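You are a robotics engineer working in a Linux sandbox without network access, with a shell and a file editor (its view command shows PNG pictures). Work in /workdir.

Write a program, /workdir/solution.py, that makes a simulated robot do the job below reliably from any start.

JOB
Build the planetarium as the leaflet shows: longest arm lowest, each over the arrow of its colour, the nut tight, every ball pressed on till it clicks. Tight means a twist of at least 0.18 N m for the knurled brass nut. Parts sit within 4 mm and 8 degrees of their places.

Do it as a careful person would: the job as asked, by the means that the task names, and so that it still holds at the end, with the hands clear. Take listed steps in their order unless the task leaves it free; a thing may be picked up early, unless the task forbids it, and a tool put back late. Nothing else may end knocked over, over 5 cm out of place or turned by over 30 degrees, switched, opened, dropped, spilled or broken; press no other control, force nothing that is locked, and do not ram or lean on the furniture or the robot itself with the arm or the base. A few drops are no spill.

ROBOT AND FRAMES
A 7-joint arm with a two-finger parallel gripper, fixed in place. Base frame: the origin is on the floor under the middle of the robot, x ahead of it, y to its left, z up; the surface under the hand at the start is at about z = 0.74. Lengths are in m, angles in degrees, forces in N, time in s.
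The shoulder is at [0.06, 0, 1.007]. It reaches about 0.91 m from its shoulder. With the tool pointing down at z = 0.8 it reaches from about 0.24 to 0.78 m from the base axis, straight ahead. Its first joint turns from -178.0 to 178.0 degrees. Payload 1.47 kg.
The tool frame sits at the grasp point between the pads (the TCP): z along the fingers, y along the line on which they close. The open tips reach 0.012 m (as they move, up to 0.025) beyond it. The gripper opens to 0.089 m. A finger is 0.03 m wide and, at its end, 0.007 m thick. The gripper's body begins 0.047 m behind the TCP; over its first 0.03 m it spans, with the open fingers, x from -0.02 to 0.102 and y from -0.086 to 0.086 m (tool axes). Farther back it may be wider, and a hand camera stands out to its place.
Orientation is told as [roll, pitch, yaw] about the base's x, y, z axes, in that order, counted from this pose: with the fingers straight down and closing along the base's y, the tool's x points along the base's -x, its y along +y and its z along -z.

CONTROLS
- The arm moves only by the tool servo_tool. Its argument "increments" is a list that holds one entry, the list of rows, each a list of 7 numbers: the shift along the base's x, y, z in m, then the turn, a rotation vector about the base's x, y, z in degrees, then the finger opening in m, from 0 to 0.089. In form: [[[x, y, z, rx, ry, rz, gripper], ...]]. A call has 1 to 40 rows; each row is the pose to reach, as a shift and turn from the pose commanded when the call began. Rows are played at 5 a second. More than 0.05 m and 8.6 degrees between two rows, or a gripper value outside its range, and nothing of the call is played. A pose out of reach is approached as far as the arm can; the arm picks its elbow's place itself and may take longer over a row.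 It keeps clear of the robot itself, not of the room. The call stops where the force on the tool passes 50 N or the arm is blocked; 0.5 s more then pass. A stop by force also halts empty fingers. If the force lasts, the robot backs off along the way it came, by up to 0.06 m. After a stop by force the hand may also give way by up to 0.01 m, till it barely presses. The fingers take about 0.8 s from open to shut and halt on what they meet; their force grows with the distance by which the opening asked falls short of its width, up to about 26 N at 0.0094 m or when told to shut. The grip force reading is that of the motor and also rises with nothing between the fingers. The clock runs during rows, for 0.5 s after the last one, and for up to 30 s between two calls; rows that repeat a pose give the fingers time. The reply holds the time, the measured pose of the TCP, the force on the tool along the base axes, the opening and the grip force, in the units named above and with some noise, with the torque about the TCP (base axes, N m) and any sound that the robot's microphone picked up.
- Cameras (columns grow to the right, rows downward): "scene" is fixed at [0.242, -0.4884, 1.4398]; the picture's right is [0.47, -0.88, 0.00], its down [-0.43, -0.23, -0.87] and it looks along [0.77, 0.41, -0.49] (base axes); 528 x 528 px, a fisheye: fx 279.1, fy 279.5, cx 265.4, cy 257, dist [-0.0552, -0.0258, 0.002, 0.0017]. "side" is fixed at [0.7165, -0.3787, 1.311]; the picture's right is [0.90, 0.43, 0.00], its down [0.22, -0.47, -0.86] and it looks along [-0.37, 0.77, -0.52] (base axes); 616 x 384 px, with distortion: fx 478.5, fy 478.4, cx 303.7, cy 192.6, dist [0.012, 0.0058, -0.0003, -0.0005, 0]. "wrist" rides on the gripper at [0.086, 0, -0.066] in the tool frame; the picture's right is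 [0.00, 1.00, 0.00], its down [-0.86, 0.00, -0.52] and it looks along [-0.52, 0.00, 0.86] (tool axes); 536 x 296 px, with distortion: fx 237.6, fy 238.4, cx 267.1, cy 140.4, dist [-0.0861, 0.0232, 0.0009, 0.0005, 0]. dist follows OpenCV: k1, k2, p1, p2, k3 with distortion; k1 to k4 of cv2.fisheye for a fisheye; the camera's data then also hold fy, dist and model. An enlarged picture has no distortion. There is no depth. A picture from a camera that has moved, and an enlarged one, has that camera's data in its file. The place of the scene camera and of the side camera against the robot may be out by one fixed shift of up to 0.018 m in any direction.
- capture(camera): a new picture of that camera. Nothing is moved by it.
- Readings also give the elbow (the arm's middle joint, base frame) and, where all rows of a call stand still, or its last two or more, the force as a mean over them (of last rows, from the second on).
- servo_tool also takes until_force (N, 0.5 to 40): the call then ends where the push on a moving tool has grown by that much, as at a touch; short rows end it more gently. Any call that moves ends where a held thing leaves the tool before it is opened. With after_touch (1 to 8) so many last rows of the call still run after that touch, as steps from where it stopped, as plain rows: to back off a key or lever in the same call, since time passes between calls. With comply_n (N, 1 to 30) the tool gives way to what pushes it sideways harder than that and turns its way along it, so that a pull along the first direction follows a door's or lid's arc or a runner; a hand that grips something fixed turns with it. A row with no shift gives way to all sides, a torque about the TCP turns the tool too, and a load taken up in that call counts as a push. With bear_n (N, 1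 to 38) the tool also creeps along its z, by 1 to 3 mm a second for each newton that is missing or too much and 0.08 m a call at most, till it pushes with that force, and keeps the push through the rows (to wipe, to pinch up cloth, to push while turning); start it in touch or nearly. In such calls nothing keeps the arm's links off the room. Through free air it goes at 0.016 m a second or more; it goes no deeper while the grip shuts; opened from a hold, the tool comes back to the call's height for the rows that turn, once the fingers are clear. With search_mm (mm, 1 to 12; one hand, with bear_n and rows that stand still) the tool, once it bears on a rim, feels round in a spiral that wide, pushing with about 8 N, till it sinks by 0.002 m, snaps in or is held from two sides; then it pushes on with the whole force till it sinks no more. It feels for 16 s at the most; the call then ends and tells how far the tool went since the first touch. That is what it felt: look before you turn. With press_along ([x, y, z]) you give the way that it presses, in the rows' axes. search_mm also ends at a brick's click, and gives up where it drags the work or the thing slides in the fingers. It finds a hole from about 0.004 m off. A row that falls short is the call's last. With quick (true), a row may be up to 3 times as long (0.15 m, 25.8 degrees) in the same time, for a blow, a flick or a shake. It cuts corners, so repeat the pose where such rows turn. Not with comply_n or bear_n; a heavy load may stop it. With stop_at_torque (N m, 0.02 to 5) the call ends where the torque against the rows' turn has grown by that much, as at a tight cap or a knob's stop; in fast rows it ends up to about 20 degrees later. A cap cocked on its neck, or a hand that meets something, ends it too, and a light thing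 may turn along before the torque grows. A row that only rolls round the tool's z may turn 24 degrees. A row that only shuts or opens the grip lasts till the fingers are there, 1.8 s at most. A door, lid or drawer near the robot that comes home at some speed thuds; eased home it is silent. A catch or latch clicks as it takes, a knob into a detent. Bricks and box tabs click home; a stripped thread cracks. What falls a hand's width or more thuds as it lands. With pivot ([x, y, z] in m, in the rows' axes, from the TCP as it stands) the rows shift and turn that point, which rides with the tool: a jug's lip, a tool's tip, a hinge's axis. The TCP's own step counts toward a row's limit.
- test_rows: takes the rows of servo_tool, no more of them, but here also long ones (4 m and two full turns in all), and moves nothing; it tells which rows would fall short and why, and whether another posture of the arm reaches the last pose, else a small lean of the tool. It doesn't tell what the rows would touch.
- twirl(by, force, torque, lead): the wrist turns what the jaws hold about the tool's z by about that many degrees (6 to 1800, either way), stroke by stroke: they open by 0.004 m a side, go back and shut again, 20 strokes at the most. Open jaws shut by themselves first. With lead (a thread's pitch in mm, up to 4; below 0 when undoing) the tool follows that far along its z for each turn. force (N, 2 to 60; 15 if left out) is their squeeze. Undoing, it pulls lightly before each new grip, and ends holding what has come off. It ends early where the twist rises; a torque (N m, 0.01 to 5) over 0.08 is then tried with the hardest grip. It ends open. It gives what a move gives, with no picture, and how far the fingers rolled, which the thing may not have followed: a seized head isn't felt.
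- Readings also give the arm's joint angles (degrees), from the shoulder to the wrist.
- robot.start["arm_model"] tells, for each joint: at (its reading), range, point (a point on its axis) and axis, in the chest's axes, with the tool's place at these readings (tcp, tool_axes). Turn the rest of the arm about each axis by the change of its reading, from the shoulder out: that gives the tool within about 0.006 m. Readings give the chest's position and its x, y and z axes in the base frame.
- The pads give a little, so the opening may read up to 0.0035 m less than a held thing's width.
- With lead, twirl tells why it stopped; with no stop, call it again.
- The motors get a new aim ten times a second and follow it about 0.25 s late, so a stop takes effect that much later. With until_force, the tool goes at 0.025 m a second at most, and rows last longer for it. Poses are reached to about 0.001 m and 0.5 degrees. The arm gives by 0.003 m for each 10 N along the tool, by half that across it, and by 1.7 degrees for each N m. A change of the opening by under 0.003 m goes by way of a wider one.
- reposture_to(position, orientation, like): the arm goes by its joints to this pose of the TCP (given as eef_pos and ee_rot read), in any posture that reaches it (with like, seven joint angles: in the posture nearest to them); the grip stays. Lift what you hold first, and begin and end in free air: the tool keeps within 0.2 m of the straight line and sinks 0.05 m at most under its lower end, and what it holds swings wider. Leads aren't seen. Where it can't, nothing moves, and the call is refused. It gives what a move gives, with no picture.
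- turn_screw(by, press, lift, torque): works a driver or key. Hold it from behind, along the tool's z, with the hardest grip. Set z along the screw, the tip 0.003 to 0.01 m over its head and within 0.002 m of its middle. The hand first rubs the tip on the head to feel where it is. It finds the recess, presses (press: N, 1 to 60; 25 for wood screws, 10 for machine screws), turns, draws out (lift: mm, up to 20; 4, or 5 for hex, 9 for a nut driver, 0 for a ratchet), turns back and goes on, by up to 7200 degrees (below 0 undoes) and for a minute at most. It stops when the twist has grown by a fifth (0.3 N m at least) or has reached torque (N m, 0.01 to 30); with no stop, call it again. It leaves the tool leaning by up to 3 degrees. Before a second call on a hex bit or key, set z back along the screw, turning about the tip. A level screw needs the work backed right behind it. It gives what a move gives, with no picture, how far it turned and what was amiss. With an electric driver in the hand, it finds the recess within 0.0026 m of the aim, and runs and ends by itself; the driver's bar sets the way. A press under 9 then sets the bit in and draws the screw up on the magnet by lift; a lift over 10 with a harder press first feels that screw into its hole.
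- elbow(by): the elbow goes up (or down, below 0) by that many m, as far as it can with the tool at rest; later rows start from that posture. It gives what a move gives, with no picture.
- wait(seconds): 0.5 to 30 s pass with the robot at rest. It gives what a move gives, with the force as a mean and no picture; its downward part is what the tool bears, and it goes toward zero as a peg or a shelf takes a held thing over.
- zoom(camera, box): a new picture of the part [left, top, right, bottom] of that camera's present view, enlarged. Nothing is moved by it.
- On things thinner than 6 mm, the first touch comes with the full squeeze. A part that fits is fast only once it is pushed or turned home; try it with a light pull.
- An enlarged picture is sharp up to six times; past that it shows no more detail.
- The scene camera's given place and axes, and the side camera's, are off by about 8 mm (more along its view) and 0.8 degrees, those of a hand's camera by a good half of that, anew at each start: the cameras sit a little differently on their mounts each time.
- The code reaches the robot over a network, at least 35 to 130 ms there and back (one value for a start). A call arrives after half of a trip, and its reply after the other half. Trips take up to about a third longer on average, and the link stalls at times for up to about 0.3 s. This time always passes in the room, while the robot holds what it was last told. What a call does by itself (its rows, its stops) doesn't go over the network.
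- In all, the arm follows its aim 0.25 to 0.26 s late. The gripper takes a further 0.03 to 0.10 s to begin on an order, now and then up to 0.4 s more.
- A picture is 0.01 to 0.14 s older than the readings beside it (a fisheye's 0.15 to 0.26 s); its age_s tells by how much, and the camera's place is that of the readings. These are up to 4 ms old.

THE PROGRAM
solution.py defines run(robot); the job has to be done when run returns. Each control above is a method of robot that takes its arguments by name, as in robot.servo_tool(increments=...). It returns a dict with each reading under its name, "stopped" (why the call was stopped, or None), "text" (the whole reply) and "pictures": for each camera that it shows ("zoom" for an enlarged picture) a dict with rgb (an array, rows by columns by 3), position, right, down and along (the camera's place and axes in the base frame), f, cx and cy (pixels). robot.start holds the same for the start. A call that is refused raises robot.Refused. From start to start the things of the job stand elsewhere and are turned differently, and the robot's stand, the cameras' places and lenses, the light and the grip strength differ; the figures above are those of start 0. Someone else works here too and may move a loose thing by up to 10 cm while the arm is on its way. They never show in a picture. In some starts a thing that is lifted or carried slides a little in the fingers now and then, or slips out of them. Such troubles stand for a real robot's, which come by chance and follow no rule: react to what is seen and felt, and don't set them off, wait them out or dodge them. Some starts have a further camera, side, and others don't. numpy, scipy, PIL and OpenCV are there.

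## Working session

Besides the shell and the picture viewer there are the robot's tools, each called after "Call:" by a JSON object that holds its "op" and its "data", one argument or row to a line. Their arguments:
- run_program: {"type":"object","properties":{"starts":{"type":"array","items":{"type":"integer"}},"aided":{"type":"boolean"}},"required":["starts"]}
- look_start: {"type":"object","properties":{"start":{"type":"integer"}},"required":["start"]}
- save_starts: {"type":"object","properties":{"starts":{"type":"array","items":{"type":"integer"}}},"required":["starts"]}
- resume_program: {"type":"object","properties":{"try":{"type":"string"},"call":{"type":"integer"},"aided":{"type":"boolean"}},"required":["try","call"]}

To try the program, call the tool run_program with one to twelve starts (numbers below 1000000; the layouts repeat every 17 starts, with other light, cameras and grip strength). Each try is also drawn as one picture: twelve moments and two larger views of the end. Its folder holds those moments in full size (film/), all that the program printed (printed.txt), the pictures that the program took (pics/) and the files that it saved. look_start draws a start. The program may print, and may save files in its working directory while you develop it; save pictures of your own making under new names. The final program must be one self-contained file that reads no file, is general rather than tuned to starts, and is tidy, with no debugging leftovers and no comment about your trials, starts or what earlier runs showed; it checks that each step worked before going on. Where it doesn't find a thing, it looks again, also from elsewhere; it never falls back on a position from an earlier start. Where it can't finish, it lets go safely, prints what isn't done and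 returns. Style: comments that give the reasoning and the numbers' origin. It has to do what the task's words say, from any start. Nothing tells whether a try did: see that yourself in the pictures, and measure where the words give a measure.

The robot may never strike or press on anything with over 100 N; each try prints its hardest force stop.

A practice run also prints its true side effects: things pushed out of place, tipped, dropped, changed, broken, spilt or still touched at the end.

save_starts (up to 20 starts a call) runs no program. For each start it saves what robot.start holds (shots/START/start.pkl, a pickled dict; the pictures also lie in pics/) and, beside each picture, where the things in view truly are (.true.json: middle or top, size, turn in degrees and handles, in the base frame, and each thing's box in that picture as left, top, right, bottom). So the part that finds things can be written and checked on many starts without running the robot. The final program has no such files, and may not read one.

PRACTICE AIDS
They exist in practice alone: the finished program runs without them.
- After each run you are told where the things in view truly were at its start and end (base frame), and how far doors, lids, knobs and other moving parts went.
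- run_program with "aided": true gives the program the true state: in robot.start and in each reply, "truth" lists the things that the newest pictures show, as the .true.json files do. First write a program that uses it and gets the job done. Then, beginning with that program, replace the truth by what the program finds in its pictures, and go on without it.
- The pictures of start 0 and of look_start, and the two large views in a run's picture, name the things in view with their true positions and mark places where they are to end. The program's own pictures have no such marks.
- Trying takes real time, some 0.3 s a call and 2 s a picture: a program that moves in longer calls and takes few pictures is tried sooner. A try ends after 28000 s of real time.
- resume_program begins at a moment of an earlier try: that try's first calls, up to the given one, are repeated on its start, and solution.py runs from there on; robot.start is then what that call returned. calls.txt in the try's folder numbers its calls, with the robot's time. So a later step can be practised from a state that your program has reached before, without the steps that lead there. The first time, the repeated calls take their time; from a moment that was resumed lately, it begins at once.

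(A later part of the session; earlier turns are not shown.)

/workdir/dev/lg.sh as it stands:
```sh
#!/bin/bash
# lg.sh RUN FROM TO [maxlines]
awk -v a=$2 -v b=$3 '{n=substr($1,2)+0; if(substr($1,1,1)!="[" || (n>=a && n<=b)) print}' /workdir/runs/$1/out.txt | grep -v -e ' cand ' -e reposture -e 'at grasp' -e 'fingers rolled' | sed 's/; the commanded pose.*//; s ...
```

View /workdir/v/a.png

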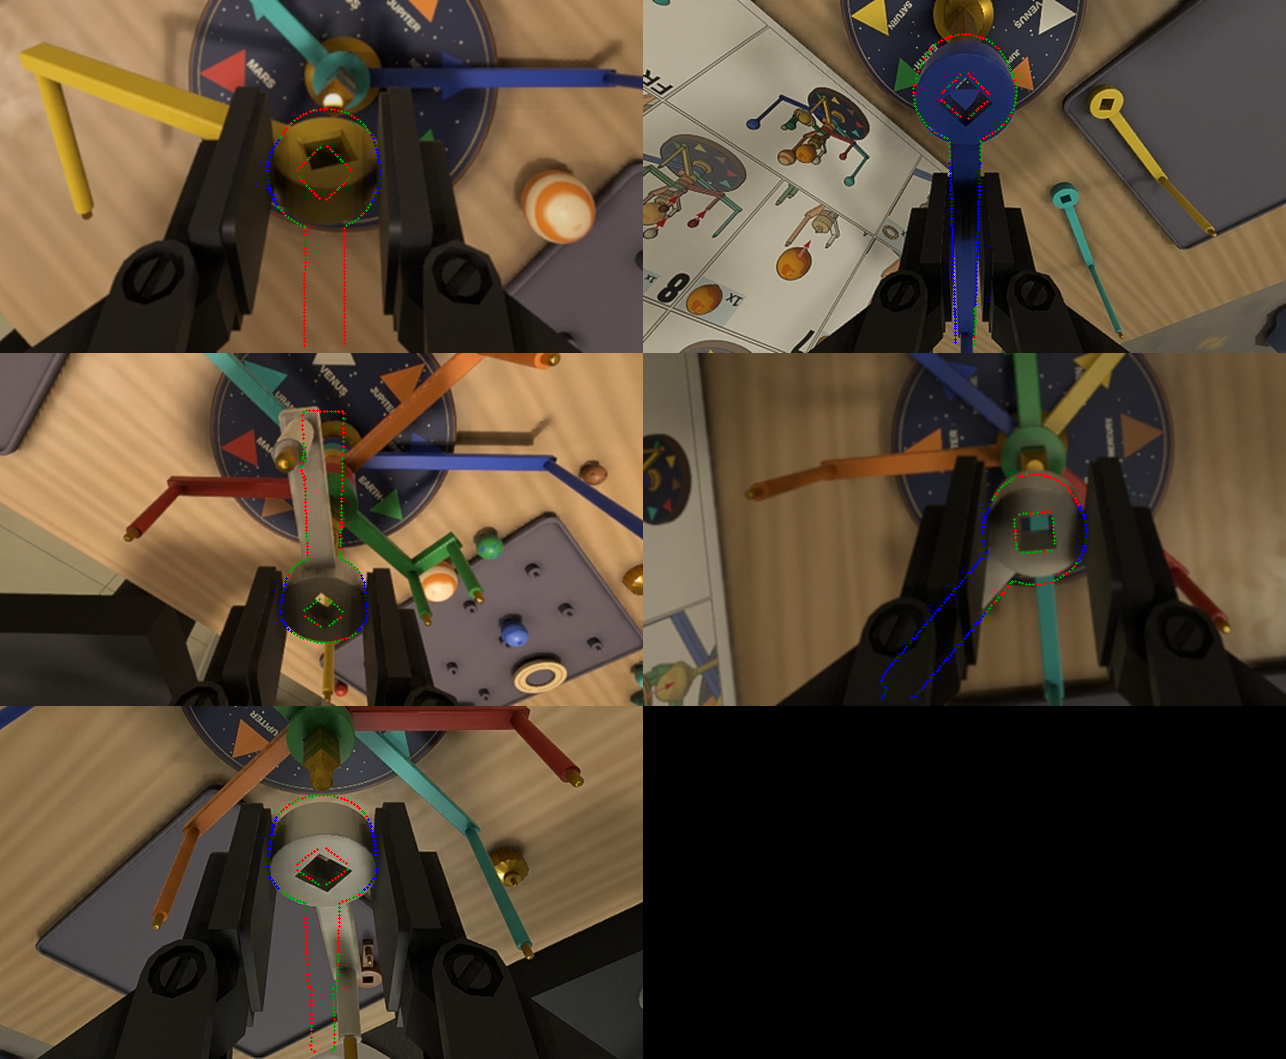

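```bash
cd /workdir; cat /tmp/u1.txt | cut -c1-260; python3 - <<'EOF'
import re,glob,numpy as np
for r in sorted(glob.glob('runs/023_*')):
    o=[]
    for l in open(r+'/out.txt'):
        m=re.match(r'\[(\d+) \d+s\] grip (.*?) ([\d.]+) \[(.*?)\] \[(.*?)\] \[(.*?)\] ([\d.]+)',l)
        if m:
            d,a=(np.array(m.group(k).split(),float) for k in (5,6))
            if float(m.group(3))<.6 or np.abs(d).max()>2.2 or ('arm' in m.group(2) and np.abs(a).max()>1.2): o.append('%s %s %s %s %s'%(m.group(1),m.group(2).replace(' planet','P'),m.group(3),np.round(d,1).tolist(),np.round(a).astype(int).tolist()))
    print(r[-3:],' | '.join(o)[:900])
EOF
```

```text
108 [0.84, 0.82, 0.63] mean merit 0.77 418 47 ['white arm moved 0.78 (was 0.28)', 'white planet moved 0.84 (was 0.32)', 'moon moved 0.49 (was 0.38)', 'blue planet moved 0.97 (was None)', 'teal planet moved 0.93 (was 0.27)', 'yellow planet 0.40 (0.40)', 'orange
102 [0.85, 0.85, 0.76] mean merit 0.78 610 302 ['white planet 0.41 (0.40)']
104 [0.84, 0.93, 0.79] mean merit 0.78 636 193 ['moon moved 0.54 (was 0.61)', 'orange planet 0.45 (0.45)']
100 251 yellow arm 0.17 [-0.0, -0.2, -0.3] [0, 0, 0] | 255 yellow arm 0.2 [-0.0, -0.2, -0.2] [0, 0, 0] | 259 yellow arm 0.18 [-0.0, -0.2, -0.2] [0, 0, 0] | 261 yellow arm 0.18 [-0.0, -0.2, -0.2] [0, 0, 0] | 311 yellow arm 0.58 [-0.0, 0.1, -1.3] [0, 0, 0] | 343 yellow arm 0.89 [-0.1, 0.1, 0.4] [1, 0, -2] | 432 green arm 0.7 [0.0, 0.1, 8.8] [0, 0, 0] | 471 white arm 0.93 [0.1, -0.1, 1.0] [0, 0, -4] | 620 redP 0.99 [-0.0, 0.0, -4.1] [0, -1, 0]
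101 159 yellow arm 0.97 [-0.2, -0.2, -0.3] [-2, 0, 3]
102 272 white arm 0.42 [0.0, 0.2, 0.4] [0, 0, 0] | 276 white arm 0.42 [-0.0, 0.1, 0.4] [0, 0, 0] | 280 white arm 0.45 [-0.0, 0.2, 0.4] [0, 0, 0] | 298 white arm 0.35 [-0.0, 0.1, -1.9] [0, 0, 1] | 513 greenP 0.47 [-0.0, 0.4, -2.1] [0, 0, 0]
103 
104 
105 
106 270 red arm 0.99 [-0.0, -0.1, 1.3] [-1, 0, 3] | 367 brown arm 0.88 [-0.1, 0.2, -0.6] [0, 1, -4]
107 315 white arm 0.41 [0.1, -0.2, 1.7] [-1, 0, 1] | 319 white arm 0.4 [0.1, -0.2, 1.6] [-1, 0, 1] | 323 white arm 0.4 [0.1, -0.2, 1.8] [-1, 0, 1] | 325 white arm 0.38 [0.1, -0.2, 2.0] [-1, 0, 1]
108 
109 
110 
111 94 blue arm 0.45 [-0.1, -0.0, -1.6] [0, 0, 0] | 98 blue arm 0.44 [-0.1, 0.0, -1.6] [0, 0, 0] | 102 blue arm 0.42 [-0.1, 0.0, -1.6] [0, 0, 0] | 104 blue arm 0.44 [-0.1, 0.0, -1.6] [0, 0, 0] | 130 blue arm 0.8 [-0.2, 0.2, 3.2] [0, 0, 0] | 157 teal arm 0.6 [-0.2, 0.4, -2.4] [0, 0, 0] | 239 red arm 0.88 [-0.1, 0.1, 3.5] [0, 0, 0] | 288 white arm 0.42 [-0.1, 0.2, -2.5] [0, 0, -1] | 292 white arm 0.41 [-0.1, 0.2, -2.6] [0, 0, -1] | 296 white arm 0.42 [-0.1, 0.2, -2.5] [0, 0, -1] | 298 white arm 0.42 [-0.1, 0.2, -2.5] [0, 0, -1] | 502 whiteP 0.95 [-0.2, 0.0, -2.4] [1, 3, 3] | 765 moon 0.83 [-0.0, 0.2, -2.6] [0, 0, 0]
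```

```bash
cd /workdir; for a in "100 311 318" "100 343 350" "100 432 440" "100 471 478" "111 130 138" "111 157 165" "111 239 246" "111 502 512" "111 765 790" "102 513 520" "100 606 628"; do set -- $a; echo "== $a"; dev/lg.sh 023_start$1 $2 $3 30 140 | grep "grip\|lower\|rubbed\|TROUB\|heard" | cut -d']' -f2- | tr '\n' ';' | cut -c1-700; echo; done
```

```text
== 100 311 318
 grip yellow arm 0.58 [6.16 115.99 37.35] [-0.04 0.13 -1.29] [0.32 -0.23 -0.24] 6.9; lower [0.7 -0.2 0.91] [0.17 0.67 0.46];

== 100 343 350
 grip yellow arm 0.89 [-14.26 0.11 27.81] [-0.07 0.08 0.37] [1. -0.02 -1.63] 27.9; lower [0.16 0.28 3.69] [-0.1 0.6 0.8];

== 100 432 440
 grip green arm 0.7 [47.73 0.06 34.2] [0.04 0.06 8.75] [0.07 -0.18 0.01] 9.8; grip green arm 0.71 [47.69 0.02 34.59] [-0.04 -0.04 0.39] [0.08 -0.09 0.06] 9.8;

== 100 471 478
 grip white arm 0.93 [0.86 -0.05 30.28] [0.09 -0.06 0.95] [-0.18 -0.16 -4.21] 27.9; lower [0.07 -0.15 3.31] [-1.68 -0.27 5.37];

== 111 130 138
 grip blue arm 0.8 [27.17 0.18 36.08] [-0.24 0.22 3.24] [0.06 0.47 -0.02] 9.9; lower [0.29 0.24 4.26] [-0.4 0.5 0.];

== 111 157 165
 grip teal arm 0.6 [-13.86 0.47 25.17] [-0.15 0.44 -2.36] [0.09 0.36 0.01] 28.1; lower [0.68 0.18 5.94] [-0.7 0.4 1.];

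== 111 239 246
 grip red arm 0.88 [47.22 0.14 28.78] [-0.1 0.14 3.48] [0.07 0.11 -0.02] 9.9; lower [0.2 -0.17 4.38] [-0.2 0.5 0.5];

== 111 502 512
 grip white planet 0.95 [0.34 0.04 19.97] [-0.16 0.04 -2.39] [1.49 2.8 2.54] 20.3; lower [0.35 0.28 3.96] [0.5 0.1 0.8];

== 111 765 790
 grip moon 0.83 [9.26 0.18 17.63] [-0.03 0.18 -2.57] [0.02 -0.01 -0.01] 12.9; lower [-0.18 -0.23 9.21] [-2.1 -0.2 0.7]; rubbed [0.28 0.33 -0.49] [-2.2 -1.7 4.]; rubbed [-0.48 0.48 -0.3] [1.5 -2. 1.9]; rubbed [-0.85 -0.21 -0.91] [0.1 0.1 3.4]; rubbed [0.51 -0.79 -0.8] [-4.5 -0.5 3.9]; lower [1. 0. 6.6] [-1.9 -0.98 8.14]; TROUBLE moon it did not click; grip moon 1.0 [8.81 0.29 16.52] [-0.03 0.11 -1.2] [-0. 0. 0.] 11.9; lower [0.07 0.11 7.69] [-1.7 -0.4 1.]; heard: snap; lower [-0.3 -0.2 8.7] [0.69 -0.59 6.75];

== 102 513 520
 grip green planet 0.47 [9.79 0.39 21.53] [-0.02 0.39 -2.1] [-0.04 -0.02 0.01] 20.5; heard: snap stopped in row 15: force; lower [2.96 0.14 9.67] [2.3 0.6 1.];

== 100 606 628
 grip red planet 0.96 [-10.71 0.12 19.4] [-0.05 0.12 0.19] [0.35 -0.15 -0.4] 17.3; lower [0.72 0.3 5.84] [-0.2 0.6 1.2]; lower [0. 0.4 4.8] [0.55 1.15 4.26]; TROUBLE red planet it did not click; grip red planet 0.99 [-13.86 0.17 16.8] [-0.05 0.04 -4.09] [-0.03 -0.65 0.02] 17.2;
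```

```bash
cd /workdir; dev/lg.sh 023_start100 274 345 60 150 | grep -v "guess\|parking\| chart\|confirm"; echo; dev/lg.sh 023_start107 225 300 90 150 | grep -v "parking\| chart\|confirm"
```

```text
[274 496s] untangle yellow arm 3 0.54
[274 496s] plan yellow arm False inf 4.72 12 26.0 42 [0. 6. 14.92] lean 0.0
[280 512s] lower [0.73 -1.47 -0.25] [-0.2 -0.01 -0.02]
[284 516s] shut 11.8 [-0.11 -0.04 0.06]
[286 519s] grip yellow arm 0.97 [0.4 6.01 14.17] [0.03 -0.02 -0.65] [-0.62 0.49 -0.03] 11.8
[290 528s] stopped in row 9: force
[290 528s] lower [-1.16 1.37 2.75] [0.1 -0.2 0.8]
[295 535s] review ['yellow arm']
[295 535s] untangle yellow arm 1 0.96
[298 542s] untangle yellow arm 2 1.17
[301 549s] untangle yellow arm 3 1.07
[301 549s] plan yellow arm False inf 3.68 7 21.0 42 [6.03 115.94 36.95] lean 48.0
[307 564s] lower [1.35 0.29 0.5] [0.01 -0.03 -0.1]
[309 566s] shut 6.9 [-0.02 0.04 0.05]
[311 569s] grip yellow arm 0.58 [6.16 115.99 37.35] [-0.04 0.13 -1.29] [0.32 -0.23 -0.24] 6.9
[316 582s] lower [0.7 -0.2 0.91] [0.17 0.67 0.46]
[322 591s] review []
[322 591s] untangle yellow arm 1 1.11
[325 598s] untangle yellow arm 2 1.18
[328 605s] untangle yellow arm 3 1.19
[328 605s] plan yellow arm True 6.54 3.14 28 42.0 42 [-14.37 0. 27.68] lean 33.0
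[334 622s] lower [0.68 2.05 -0.43] [0.18 0.01 0.12]
[338 627s] shut 27.9 [0.07 0. 0.04]
[343 641s] grip yellow arm 0.89 [-14.26 0.11 27.81] [-0.07 0.08 0.37] [1. -0.02 -1.63] 27.9

[228 393s] lower [0.99 -1.05 0.39] [0.25 -0.06 -0.02]
[230 396s] shut 28.2 [0. 0.04 0.11]
[231 399s] TROUBLE green arm it did not come up
[235 405s] review ['green arm', 'orange planet']
[235 405s] found green arm [464.91 522.28 739.92] 158.91 0.86
[235 405s] guess green arm [463.96 521.86 739.65] 12.2 score 0.27 share 0.67
[235 405s] guess green arm [465.09 527.43 761.26] 61.38 score 0.22 share 0.66
[235 405s] untangle green arm 1 0.51
[238 414s] guess green arm [464.97 522.11 739.16] 0.33 score 0.18 share 0.93
[238 414s] guess green arm [402.56 550.11 740.68] 10.85 score 0.17 share 0.21
[238 414s] guess green arm [399.49 547.91 738.52] 4.87 score 0.16 share 0.37
[238 414s] untangle green arm 2 0.48
[241 424s] guess green arm [465.23 522.05 739.28] 0.48 score 0.2 share 0.87
[241 424s] guess green arm [465.24 522.06 739.29] 0.46 score 0.2 share 0.87
[241 424s] guess green arm [464.92 519.82 741.24] 21.79 score 0.18 share 0.45
[241 424s] untangle green arm 3 0.5
[241 424s] plan green arm True 3.82 0.81 28 42.0 42 [-0.04 -0. 27.02] lean 0.0
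[246 444s] lower [-0.48 -1.08 0.28] [-0.05 -0.01 -0.4]
[249 448s] shut 28.0 [0.05 -0.08 0.04]
[252 455s] TROUBLE green arm the hand did not get there
[256 461s] review ['green arm', 'orange planet']
[256 461s] found green arm [479.84 502.41 739.8] 140.67 0.84
[256 461s] guess green arm [480.14 502.99 738.87] 6.23 score 0.35 share 0.83
[256 461s] untangle green arm 1 0.82
[259 469s] guess green arm [479.81 501.89 739.64] 2.29 score 0.3 share 0.83
[259 469s] guess green arm [479.81 501.8 739.79] 2.35 score 0.3 share 0.81
[259 469s] untangle green arm 2 0.7
[262 478s] guess green arm [479.96 502.11 739.69] 0.76 score 0.3 share 0.78
[262 478s] guess green arm [479.97 502.13 739.67] 0.73 score 0.3 share 0.78
[262 478s] guess green arm [479.98 502.12 739.83] 0.76 score 0.29 share 0.8
[262 478s] guess green arm [479.25 501.43 739.77] 8.4 score 0.26 share 0.72
[262 478s] untangle green arm 3 0.67
[262 478s] plan green arm True 4.34 1.1 28 42.0 42 [-0.06 0. 26.58] lean 0.0
[265 492s] TROUBLE green arm it is no longer there
[269 498s] review ['green arm', 'orange planet']
[269 498s] found green arm [455.12 564.17 740.09] 144.41 0.87
[269 498s] guess green arm [455.44 565.17 739.22] 8.42 score 0.36 share 0.85
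[269 498s] guess green arm [455.4 565.14 739.43] 8.77 score 0.35 share 0.86
[269 498s] guess green arm [459.87 565.53 750.63] 70.38 score 0.31 share 0.54
[269 498s] untangle green arm 1 0.87
[272 505s] guess green arm [455.42 563.97 739.68] 0.67 score 0.31 share 0.93
[272 505s] guess green arm [455.43 563.95 739.64] 0.76 score 0.31 share 0.93
[272 505s] untangle green arm 2 0.81
[275 512s] guess green arm [455.42 563.89 739.73] 0.55 score 0.29 share 0.93
[275 512s] guess green arm [455.43 563.89 739.71] 0.56 score 0.29 share 0.92
[275 512s] untangle green arm 3 0.78
[275 512s] plan green arm True 4.44 1.2 28 42.0 42 [-0.05 0. 26.59] lean 0.0
[280 525s] lower [0.18 0.44 0.24] [-0.08 0.06 0.07]
[281 526s] shut 27.9 [-0.47 0.62 1.17]
[286 537s] grip green arm 0.82 [-0.41 0.45 27.73] [0.05 0.42 0.09] [0.08 -0.11 -0.71] 27.9
[288 539s] over seat [0.17 0.27 47.51] 0.26
[289 541s] stopped in row 6: force
[289 541s] lower [0.37 0.07 34.91] [-0.9 -0.7 0.4]
[290 543s] rubbed [-0.53 -0.18 -5.39] [-2.5 -2.2 0.2]
[292 546s] stopped in row 8: force
[292 546s] lower [-0.2 -0.2 3.11] [-5.42 -4.2 7.6]
[296 550s] check green arm 0.8 [-0.11 0.05 -0.68] [-0.17 0.55 0.09]
[300 555s] review ['orange planet']
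```

```bash
cd /workdir; dev/lg.sh 023_start104 630 900 300 130 | grep -v "parking\| chart\|confirm\|review\|lower\|stopped in row.*force\|shut" | head -100
```

```text
[639 1188s] guess moon [362.95 544.96 744.99] 52.25 score 0.44 share 0.33
[639 1188s] guess moon [362.7 544.97 744.18] 65.11 score 0.44 share 0.4
[639 1188s] guess moon [361.32 543.93 747.87] 66.42 score 0.43 share 0.33
[639 1188s] guess moon [360.71 543.06 751.27] 29.63 score 0.43 share 0.27
[643 1198s] found moon [470.72 -70.34 748.23] -0.0 0.68
[643 1198s] lead moon 0.25 [508.08 -174.29 756.81]
[643 1198s] lead moon 0.25 [278.51 -32.43 748.24]
[647 1201s] orient moon 0.82 spare 0.4 tilt 11.8 -70.39 evidence 6.98
[647 1201s] plan moon True 5.58 0.83 13.0 27.0 42 [10. 0. 18.69] lean -10.0
[654 1222s] stopped in row 11: the held thing left the tool
[654 1222s] TROUBLE moon it did not come up
[658 1228s] found moon [488.49 -81.52 748.26] 0.0 0.46
[658 1228s] lead moon 0.37 [428.97 -249.43 756.94]
[658 1228s] lead moon 0.32 [372.75 -46.95 748.23]
[662 1233s] orient moon 0.74 spare -1.99 tilt 120.43 -116.67 evidence 8.95
[665 1236s] orient moon 0.76 spare -2.01 tilt 120.43 -116.67 evidence 12.88
[665 1236s] plan moon False inf 0.62 13.0 27.0 42 [0. 0. 19.99] lean 0.0
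[673 1251s] stub in hand 3.64 4.2
[673 1251s] grip moon 1.0 [0.08 0.36 18.9] [0.01 0.36 -0.93] [0.05 -0.14 0.] 12.8
[686 1286s] orient moon 0.87 spare -2.23 tilt 118.5 -121.4 evidence 8.11
[689 1290s] orient moon 0.86 spare -2.22 tilt 118.5 -121.4 evidence 11.69
[692 1294s] orient moon 0.86 spare -2.14 tilt 118.5 -121.4 evidence 15.89
[692 1294s] plan moon False inf 3.16 13.0 27.0 42 [10. 0. 22.85] lean -30.0
[701 1313s] stub in hand 0.7 4.73
[701 1313s] grip moon 0.92 [9.68 0.19 22.48] [-0.02 0.19 -0.36] [0.01 0.08 -0.] 12.7
[703 1339s] stopped in row 1: the held thing left the tool
[703 1339s] TROUBLE moon the hand did not get there
[708 1346s] guess moon [367.35 56.98 744.85] 54.9 score 0.48 share 0.17
[708 1346s] guess moon [367.37 57.4 745.] 35.54 score 0.48 share 0.33
[708 1346s] guess moon [368.02 57.22 745.95] 44.54 score 0.48 share 0.17
[708 1346s] guess moon [369.62 58.27 748.88] 40.62 score 0.48 share 0.17
[708 1346s] guess moon [369.39 123.76 744.52] 61.21 score 0.35 share 0.07
[708 1346s] guess moon [369.54 123.48 744.62] 48.33 score 0.35 share 0.2
[708 1346s] guess moon [370.23 164.93 744.62] 47.63 score 0.35 share 0.31
[708 1346s] guess moon [422.62 180.72 752.85] 63.55 score 0.34 share 0.53
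[708 1346s] guess moon [422.45 180.84 752.46] 46.85 score 0.34 share 0.53
[708 1346s] untangle moon 1 0.52
[711 1353s] guess moon [367.35 56.99 744.85] 54.9 score 0.48 share 0.17
[711 1353s] guess moon [367.37 57.4 745.] 35.54 score 0.48 share 0.33
[711 1353s] guess moon [368.02 57.22 745.95] 44.54 score 0.48 share 0.17
[711 1353s] guess moon [369.62 58.28 748.88] 40.62 score 0.48 share 0.17
[711 1353s] guess moon [420.53 181.65 751.45] 49.82 score 0.35 share 0.37
[711 1353s] guess moon [420.31 181.75 751.7] 58.26 score 0.35 share 0.37
[711 1353s] guess moon [369.54 123.51 744.62] 48.33 score 0.35 share 0.2
[711 1353s] guess moon [370.35 165.05 744.31] 30.85 score 0.35 share 0.38
[711 1353s] guess moon [371.51 123.79 747.63] 69.89 score 0.35 share 0.13
[711 1353s] untangle moon 2 0.46
[714 1359s] guess moon [420.51 181.67 751.43] 49.77 score 0.35 share 0.37
[714 1359s] guess moon [420.48 181.69 751.54] 57.53 score 0.35 share 0.38
[714 1359s] guess moon [368.99 123.47 744.93] 48.33 score 0.35 share 0.13
[714 1359s] guess moon [370.19 165.07 744.28] 53.28 score 0.35 share 0.38
[714 1359s] guess moon [371.51 123.8 747.63] 69.89 score 0.35 share 0.13
[714 1359s] guess moon [318.63 122.04 746.69] 97.57 score 0.28 share 0.2
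[714 1359s] guess moon [642.43 176.47 753.36] 22.38 score 0.27 share 0.33
[714 1359s] untangle moon 3 0.38
[726 1369s] found moon [381.88 -18.52 748.35] 0.0 0.6
[726 1369s] lead moon 0.23 [370.33 181.24 748.26]
[733 1375s] orient moon 0.78 spare -1.89 tilt 89.58 118.1 evidence 14.02
[736 1379s] orient moon 0.76 spare -1.86 tilt 89.58 118.1 evidence 19.44
[736 1379s] plan moon False inf 0.74 13.0 27.0 42 [0. 0. 19.85] lean 0.0
[746 1398s] stub in hand 1.21 2.44
[746 1398s] grip moon 0.95 [0.39 0.24 19.06] [-0. 0.24 -1.01] [-0. -0.04 -0.] 12.8
[759 1426s] orient moon 0.78 spare -2.33 tilt 92.45 62.63 evidence 11.72
[763 1434s] orient moon 0.72 spare -1.89 tilt 92.45 62.63 evidence 19.11
[763 1434s] plan moon False inf 3.03 13.0 27.0 42 [-10. 0. 22.57] lean 30.0
[773 1451s] stub in hand 0.7 7.41
[773 1451s] grip moon 0.7 [-9.54 0.09 21.53] [-0.1 0.09 -1.05] [0.03 -0.76 -0.06] 12.5
[786 1503s] orient moon 0.63 spare -1.5 tilt 91.85 -87.27 evidence 5.51
[789 1507s] orient moon 0.71 spare -2.22 tilt 90.17 -92.0 evidence 16.57
[789 1507s] plan moon False inf 3.21 13.0 27.0 42 [10. 0. 22.94] lean -30.0
[802 1528s] stub in hand 0.7 -0.35
[802 1528s] grip moon 1.0 [8.46 0.17 21.11] [0.01 0.17 -1.96] [0. -0.13 -0.] 12.8
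[815 1566s] orient moon 0.86 spare -1.54 tilt 78.49 -177.62 evidence 9.85
[819 1573s] orient moon 0.86 spare -1.59 tilt 78.49 -177.62 evidence 16.71
[819 1573s] plan moon False inf 0.43 13.0 27.0 42 [0. 0. 19.58] lean -0.0
[827 1589s] stub in hand 0.7 4.55
[827 1589s] grip moon 1.0 [-0.13 -0.02 18.43] [-0.04 -0.02 -0.77] [0.01 0.18 -0.] 12.4
[840 1627s] orient moon 0.82 spare -2.11 tilt 83.64 59.06 evidence 8.56
[844 1635s] orient moon 0.8 spare -1.71 tilt 79.19 57.27 evidence 16.23
[844 1635s] plan moon False inf 0.48 13.0 27.0 42 [0. 0. 19.7] lean 0.0
[853 1653s] stub in hand 1.21 0.5
[853 1653s] grip moon 1.0 [0.21 0.17 19.15] [-0.04 0.17 -0.95] [0. 0.17 -0.] 12.5
[859 1679s] TROUBLE moon no grip was found that could seat it
[867 1689s] orient moon 0.75 spare -2.05 tilt 80.9 62.0 evidence 9.39
[871 1696s] orient moon 0.79 spare -1.79 tilt 80.9 62.0 evidence 16.01
[871 1696s] plan moon False inf 3.0 13.0 27.0 42 [10. -0. 22.44] lean -30.0
[883 1718s] stub in hand 0.7 -0.35
[883 1718s] grip moon 1.0 [9.54 0.11 22.3] [-0.02 0.11 -0.82] [0. 0. -0.] 12.6
[898 1769s] guess moon [533.41 120.64 744.57] 48.55 score 0.54 share 0.8
[898 1769s] guess moon [369.99 13.28 744.09] 55.79 score 0.39 share 0.33
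[898 1769s] guess moon [692.44 177.65 752.57] 60.11 score 0.39 share 0.44
[898 1769s] untangle moon 1 1.22
```

```bash
cd /workdir; for a in "101 655 700" "101 818 849" "104 480 525" "104 935 975" "100 604 640" "111 655 666"; do set -- $a; echo "== $a"; dev/lg.sh 023_start$1 $2 $3 90 140 | grep "plan \|grip\|lower\|rubbed\|TROUB\|heard\|pin\|stub\|shut\|check" | sed 's/^\[\([0-9]*\) [0-9]*s\]/\1/; s/ stopped in row.*//' | tr '\n' ';' | cut -c1-1800; echo; done
```

```text
== 101 655 700
656 lower [1.13 -0.79 0.17] [0.22 0.1 -0.37];658 shut 23.7 [-0.22 -0.05 0.05];663 stub in hand 1.11 6.98;663 grip blue planet 0.91 [0.16 -0.03 16.03] [-0.07 -0.03 0.05] [0.17 0.94 -0.07] 23.7;665 arm blue arm 0.99 [-0.38 0. -0.03] [-0. -0.23 1.41] pin [1.59 -3.32 0.55];669 lower [-1.05 -0.95 14.69] [-0.3 0.3 1.4];670 rubbed [0.51 0.27 -0.09] [-0.6 -0.3 2.8];671 rubbed [-0.94 2.04 -0.61] [2.1 2.2 1.];672 rubbed [-1.45 -3.51 -2.2] [-0.3 -0.8 -0.2];673 rubbed [1.83 -1.35 -6.19] [-2.7 -4. 3.];674 lower [5.3 2.3 5.4] [1.04 -1.5 5.93];675 TROUBLE blue planet it did not click;680 stub in hand 1.33 5.77;680 grip blue planet 0.84 [-0.22 -0.05 15.01] [0.01 -0.02 -1.09] [0.12 0.1 -0.05] 23.1;682 arm blue arm 0.91 [0.35 -0.02 0.11] [0.04 0.05 -1.5] pin [-1.28 3.7 -0.01];685 stub in hand 0.37 6.61;685 grip blue planet 0.92 [-0.2 -0.16 15.09] [-0. -0.1 0.08] [0.49 -0.03 -0.19] 23.1;687 arm blue arm 0.95 [-0.08 -0. -0.05] [0. -0.05 -0.5] pin [-0.1 1.3 0.08];695 lower [0.31 -0.8 9.14] [0.5 -0.6 1.6];696 rubbed [-0.09 0.35 0.18] [-0.7 -3.2 1.2];697 rubbed [-0.46 0.86 -0.02] [0.8 -3. 2.5];698 rubbed [-0.61 -0. -0.36] [0.5 1.3 3.];699 rubbed [0.36 -0.68 -0.29] [-3.8 2.3 4.];700 heard: snap;700 lower [0.1 -1.6 6.7] [1.73 1.41 6.73];

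== 101 818 849
818 lower [0.25 -0.01 -0.26] [0.03 0.32 -0.09];819 shut 54.6 [-0.2 0.27 0.37];823 grip ring 0.94 [-0.16 -0.11 17.69] [0.01 -0.11 -0.07] [-0.09 0.07 -0.] 54.6;830 lower [0.45 0.06 6.87] [1.5 0.2 -0.6];831 TROUBLE ring it did not go over the planet;835 grip ring 0.92 [-0.15 -0.11 17.68] [0.01 -0. -0.01] [-0.04 0.03 -0.] 54.6;843 lower [0.59 0.14 2.18] [-0.4 0.2 0.9];847 check ring 0.91 [0.56 0.08 0.85] [-0.16 -0.16 -0.];

== 104 480 525
481 stub in hand 1.81 5.02;481 grip green planet 0.98 [5.27 0.12 16.36] [-0.04 0.12 -0.55] [0.02 -0.04 -0.01] 20.6;483 arm green arm 0.62 [-0.24 0.21 0.32] [0.01 -0.22 2.18] pin [2.92 0.41 0.56];491 lower [0.68 -0.83 15.73] [0.5 -0.5 1.9];492 rubbed [-1. 1.02 -0.13] [-0.2 -0.3 2.3];493 rubbed [-1.93 1.22 -0.9] [-1.9 0.9 2.3];494 rubbed [0.92 -1.36 -0.69] [-1.3 1.5 3.1];495 rubbed [-0.14 0.97 -1.83] [-4.7 2.1 5.];496 TROUBLE green planet it did not click;500 stub in hand 1.37 8.25;500 grip green planet 0.94 [5.16 0.19 16.15] [0.01 0.07 -0.23] [-0.41 1.37 0.24] 20.6;502 arm green arm 0.86 [-0.65 0.24 0.58] [0.17 -0.66 -2.17] pin [-2.58 1.04 1.45];506 lower [0.44 0.15 8.41] [-0.5 0.8 1.6];507 lower [-0.3 0.4 8.6] [1.76 0.53 6.5];508 TROUBLE green planet it did not click;512 stub in hand 0.72 8.18;512 grip green planet 0.96 [5.16 0.16 16.16] [0. -0.02 0.01] [0.54 0.29 -0.33] 20.3;514 arm green arm 0.91 [0.39 -0.07 -0.08] [0.02 -0.33 0.17] pin [0.14 -0.17 0.32];522 lower [0.45 -0.09 8.01] [-0.2 0.8 1.4];523 heard: snap;523 lower [-0.7 -0.1 8.8] [1.92 0.75 6.63];

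== 104 935 975
935 plan blue planet True 0.71 0.33 25.0 39.0 42 [-0. 0. 15.64] lean -20.0;941 lower [0.29 -0.19 0.37] [-0.16 0.25 -0.15];942 shut 23.7 [0.3 -0.23 0.08];946 stub in hand 1.23 7.23;946 grip blue planet 0.99 [-0.33 0.13 15.86] [-0.05 0.13 -0.17] [0.72 0.9 -0.27] 23.7;948 arm blue arm 0.97 [0.15 0.02 0.06] [-0.04 -0.07 1.39] pin [2.59 2.56 0.23];950 lower [-0.03 -0.57 8.57] [0.1 0.5 1.2];951 rubbed [0.18 0.28 -0.21] [-0.8 -1.3 2.3];952 rubbed [-0.54 0.45 -0.07] [2.6 -1.8 1.6];953 rubbed [-0.63 0.15 -0.1] [-0.6 1. 4.1];954 rubbed [0.17 -0.33 -0.43] [-7.1 1.3 4.1];955 lower [3.2 0.4 7.9] [-3.94 2.24 8.92];956 TROUBLE blue planet it did not click;960 stub in hand 0.98 6.86;960 grip blue planet 0.98 [-0.38 0.21 15.7] [0.02 0.09 -0.17] [-0.75 0.89 0.29] 23.3;962 arm blue arm 0.92 [0.18 0. 0.06] [-0.03 -0.02 0.16] pin [0.42 0.25 0.11];966 heard: snap;966 lower [0.51 0.05 8.52] [0.8 0.3 0.4];970 check blue planet 0.99 [-1.41 -0.51 0.76] [0.09 -0.13 0.];

== 100 604 640
604 shut 17.3 [-0.08 -0.07 -0.21];609 stub in hand 0.5 13.09;609 grip red planet 0.96 [-10.71 0.12 19.4] [-0.05 0.12 0.19] [0.35 -0.15 -0.4] 17.3;611 arm red arm 0.92 [-0.16 -0.01 -0.34] [0.02 0.13 -0.94] pin [1.06 0.98 -0.52];614 lower [0.72 0.3 5.84] [-0.2 0.6 1.2];615 lower [0. 0.4 4.8] [0.55 1.15 4.26];616 TROUBLE red planet it did not click;620 stub in hand 0.5 11.58;620 grip red planet 0.99 [-13.86 0.17 16.8] [-0.05 0.04 -4.09] [-0.03 -0.65 0.02] 17.2;622 arm red arm 0.95 [-0.05 -0.02 -0.17] [0.06 0.04 0.52] pin [-0.49 -0.5 -0.24];630 heard: snap;630 lower [-0.24 0.47 6.81] [0.5 1.2 1.7];634 check red planet 1.0 [0.14 -0.8 -0.19] [-0.19 0.15 0.];

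== 111 655 666
660 lower [-0.51 0.73 0.11] [-0.05 0.18 -0.52];662 shut 11.6 [-0.62 0.03 1.78];663 TROUBLE moon it did not come up;
```

```bash
cd /workdir; ls; wc -l src/*.py; cat /tmp/u1.txt | tail -40
```

```text
build.py
dev
pics
runs
shots
solution.py
src
src_022
src_023
start0
v
     7 src/00_head.py
   129 src/10_geometry.py
   268 src/15_parts.py
   211 src/20_robot.py
   224 src/30_room.py
   299 src/40_camera.py
   168 src/45_map.py
    78 src/47_tumble.py
   263 src/50_survey.py
   287 src/55_look.py
   255 src/60_grasp.py
   363 src/70_job.py
    15 src/90_run.py
  2567 total
108 [0.84, 0.82, 0.63] mean merit 0.77 418 47 ['white arm moved 0.78 (was 0.28)', 'white planet moved 0.84 (was 0.32)', 'moon moved 0.49 (was 0.38)', 'blue planet moved 0.97 (was None)', 'teal planet moved 0.93 (was 0.27)', 'yellow planet 0.40 (0.40)', 'orange planet 0.37 (0.37)', 'ring moved 0.88 (was 0.51)']
102 [0.85, 0.85, 0.76] mean merit 0.78 610 302 ['white planet 0.41 (0.40)']
104 [0.84, 0.93, 0.79] mean merit 0.78 636 193 ['moon moved 0.54 (was 0.61)', 'orange planet 0.45 (0.45)']
100 [0.9, 0.89, 0.8] mean merit 0.74 582 293 ['orange planet 0.48 (0.48)']
101 [0.9, 0.85, 0.77] mean merit 0.78 605 275 []
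103 [0.88, 0.89, 0.77] mean merit 0.78 562 102 ['orange planet 0.36 (0.36)']
43 [0.87, 0.88, 0.84] mean merit 0.79 651 266 []
60 [0.87, 0.88, 0.85] mean merit 0.76 656 236 ['blue arm 0.50 (0.52)', 'red arm 0.45 (0.44)']
81 [0.91, 0.89, 0.8] mean merit 0.81 589 312 ['orange planet 0.43 (0.43)']
32 [0.9, 0.9, 0.8] mean merit 0.78 603 322 ['orange planet 0.49 (0.49)']
105 [0.91, 0.86, 0.85] mean merit 0.77 661 248 ['orange planet 0.30 (0.30)']
106 [0.87, 0.85, 0.85] mean merit 0.79 600 290 ['orange planet 0.49 (0.49)']
107 [0.9, 0.89, 0.8] mean merit 0.77 538 168 ['moon 0.48 (0.49)', 'orange planet 0.39 (0.39)']
```

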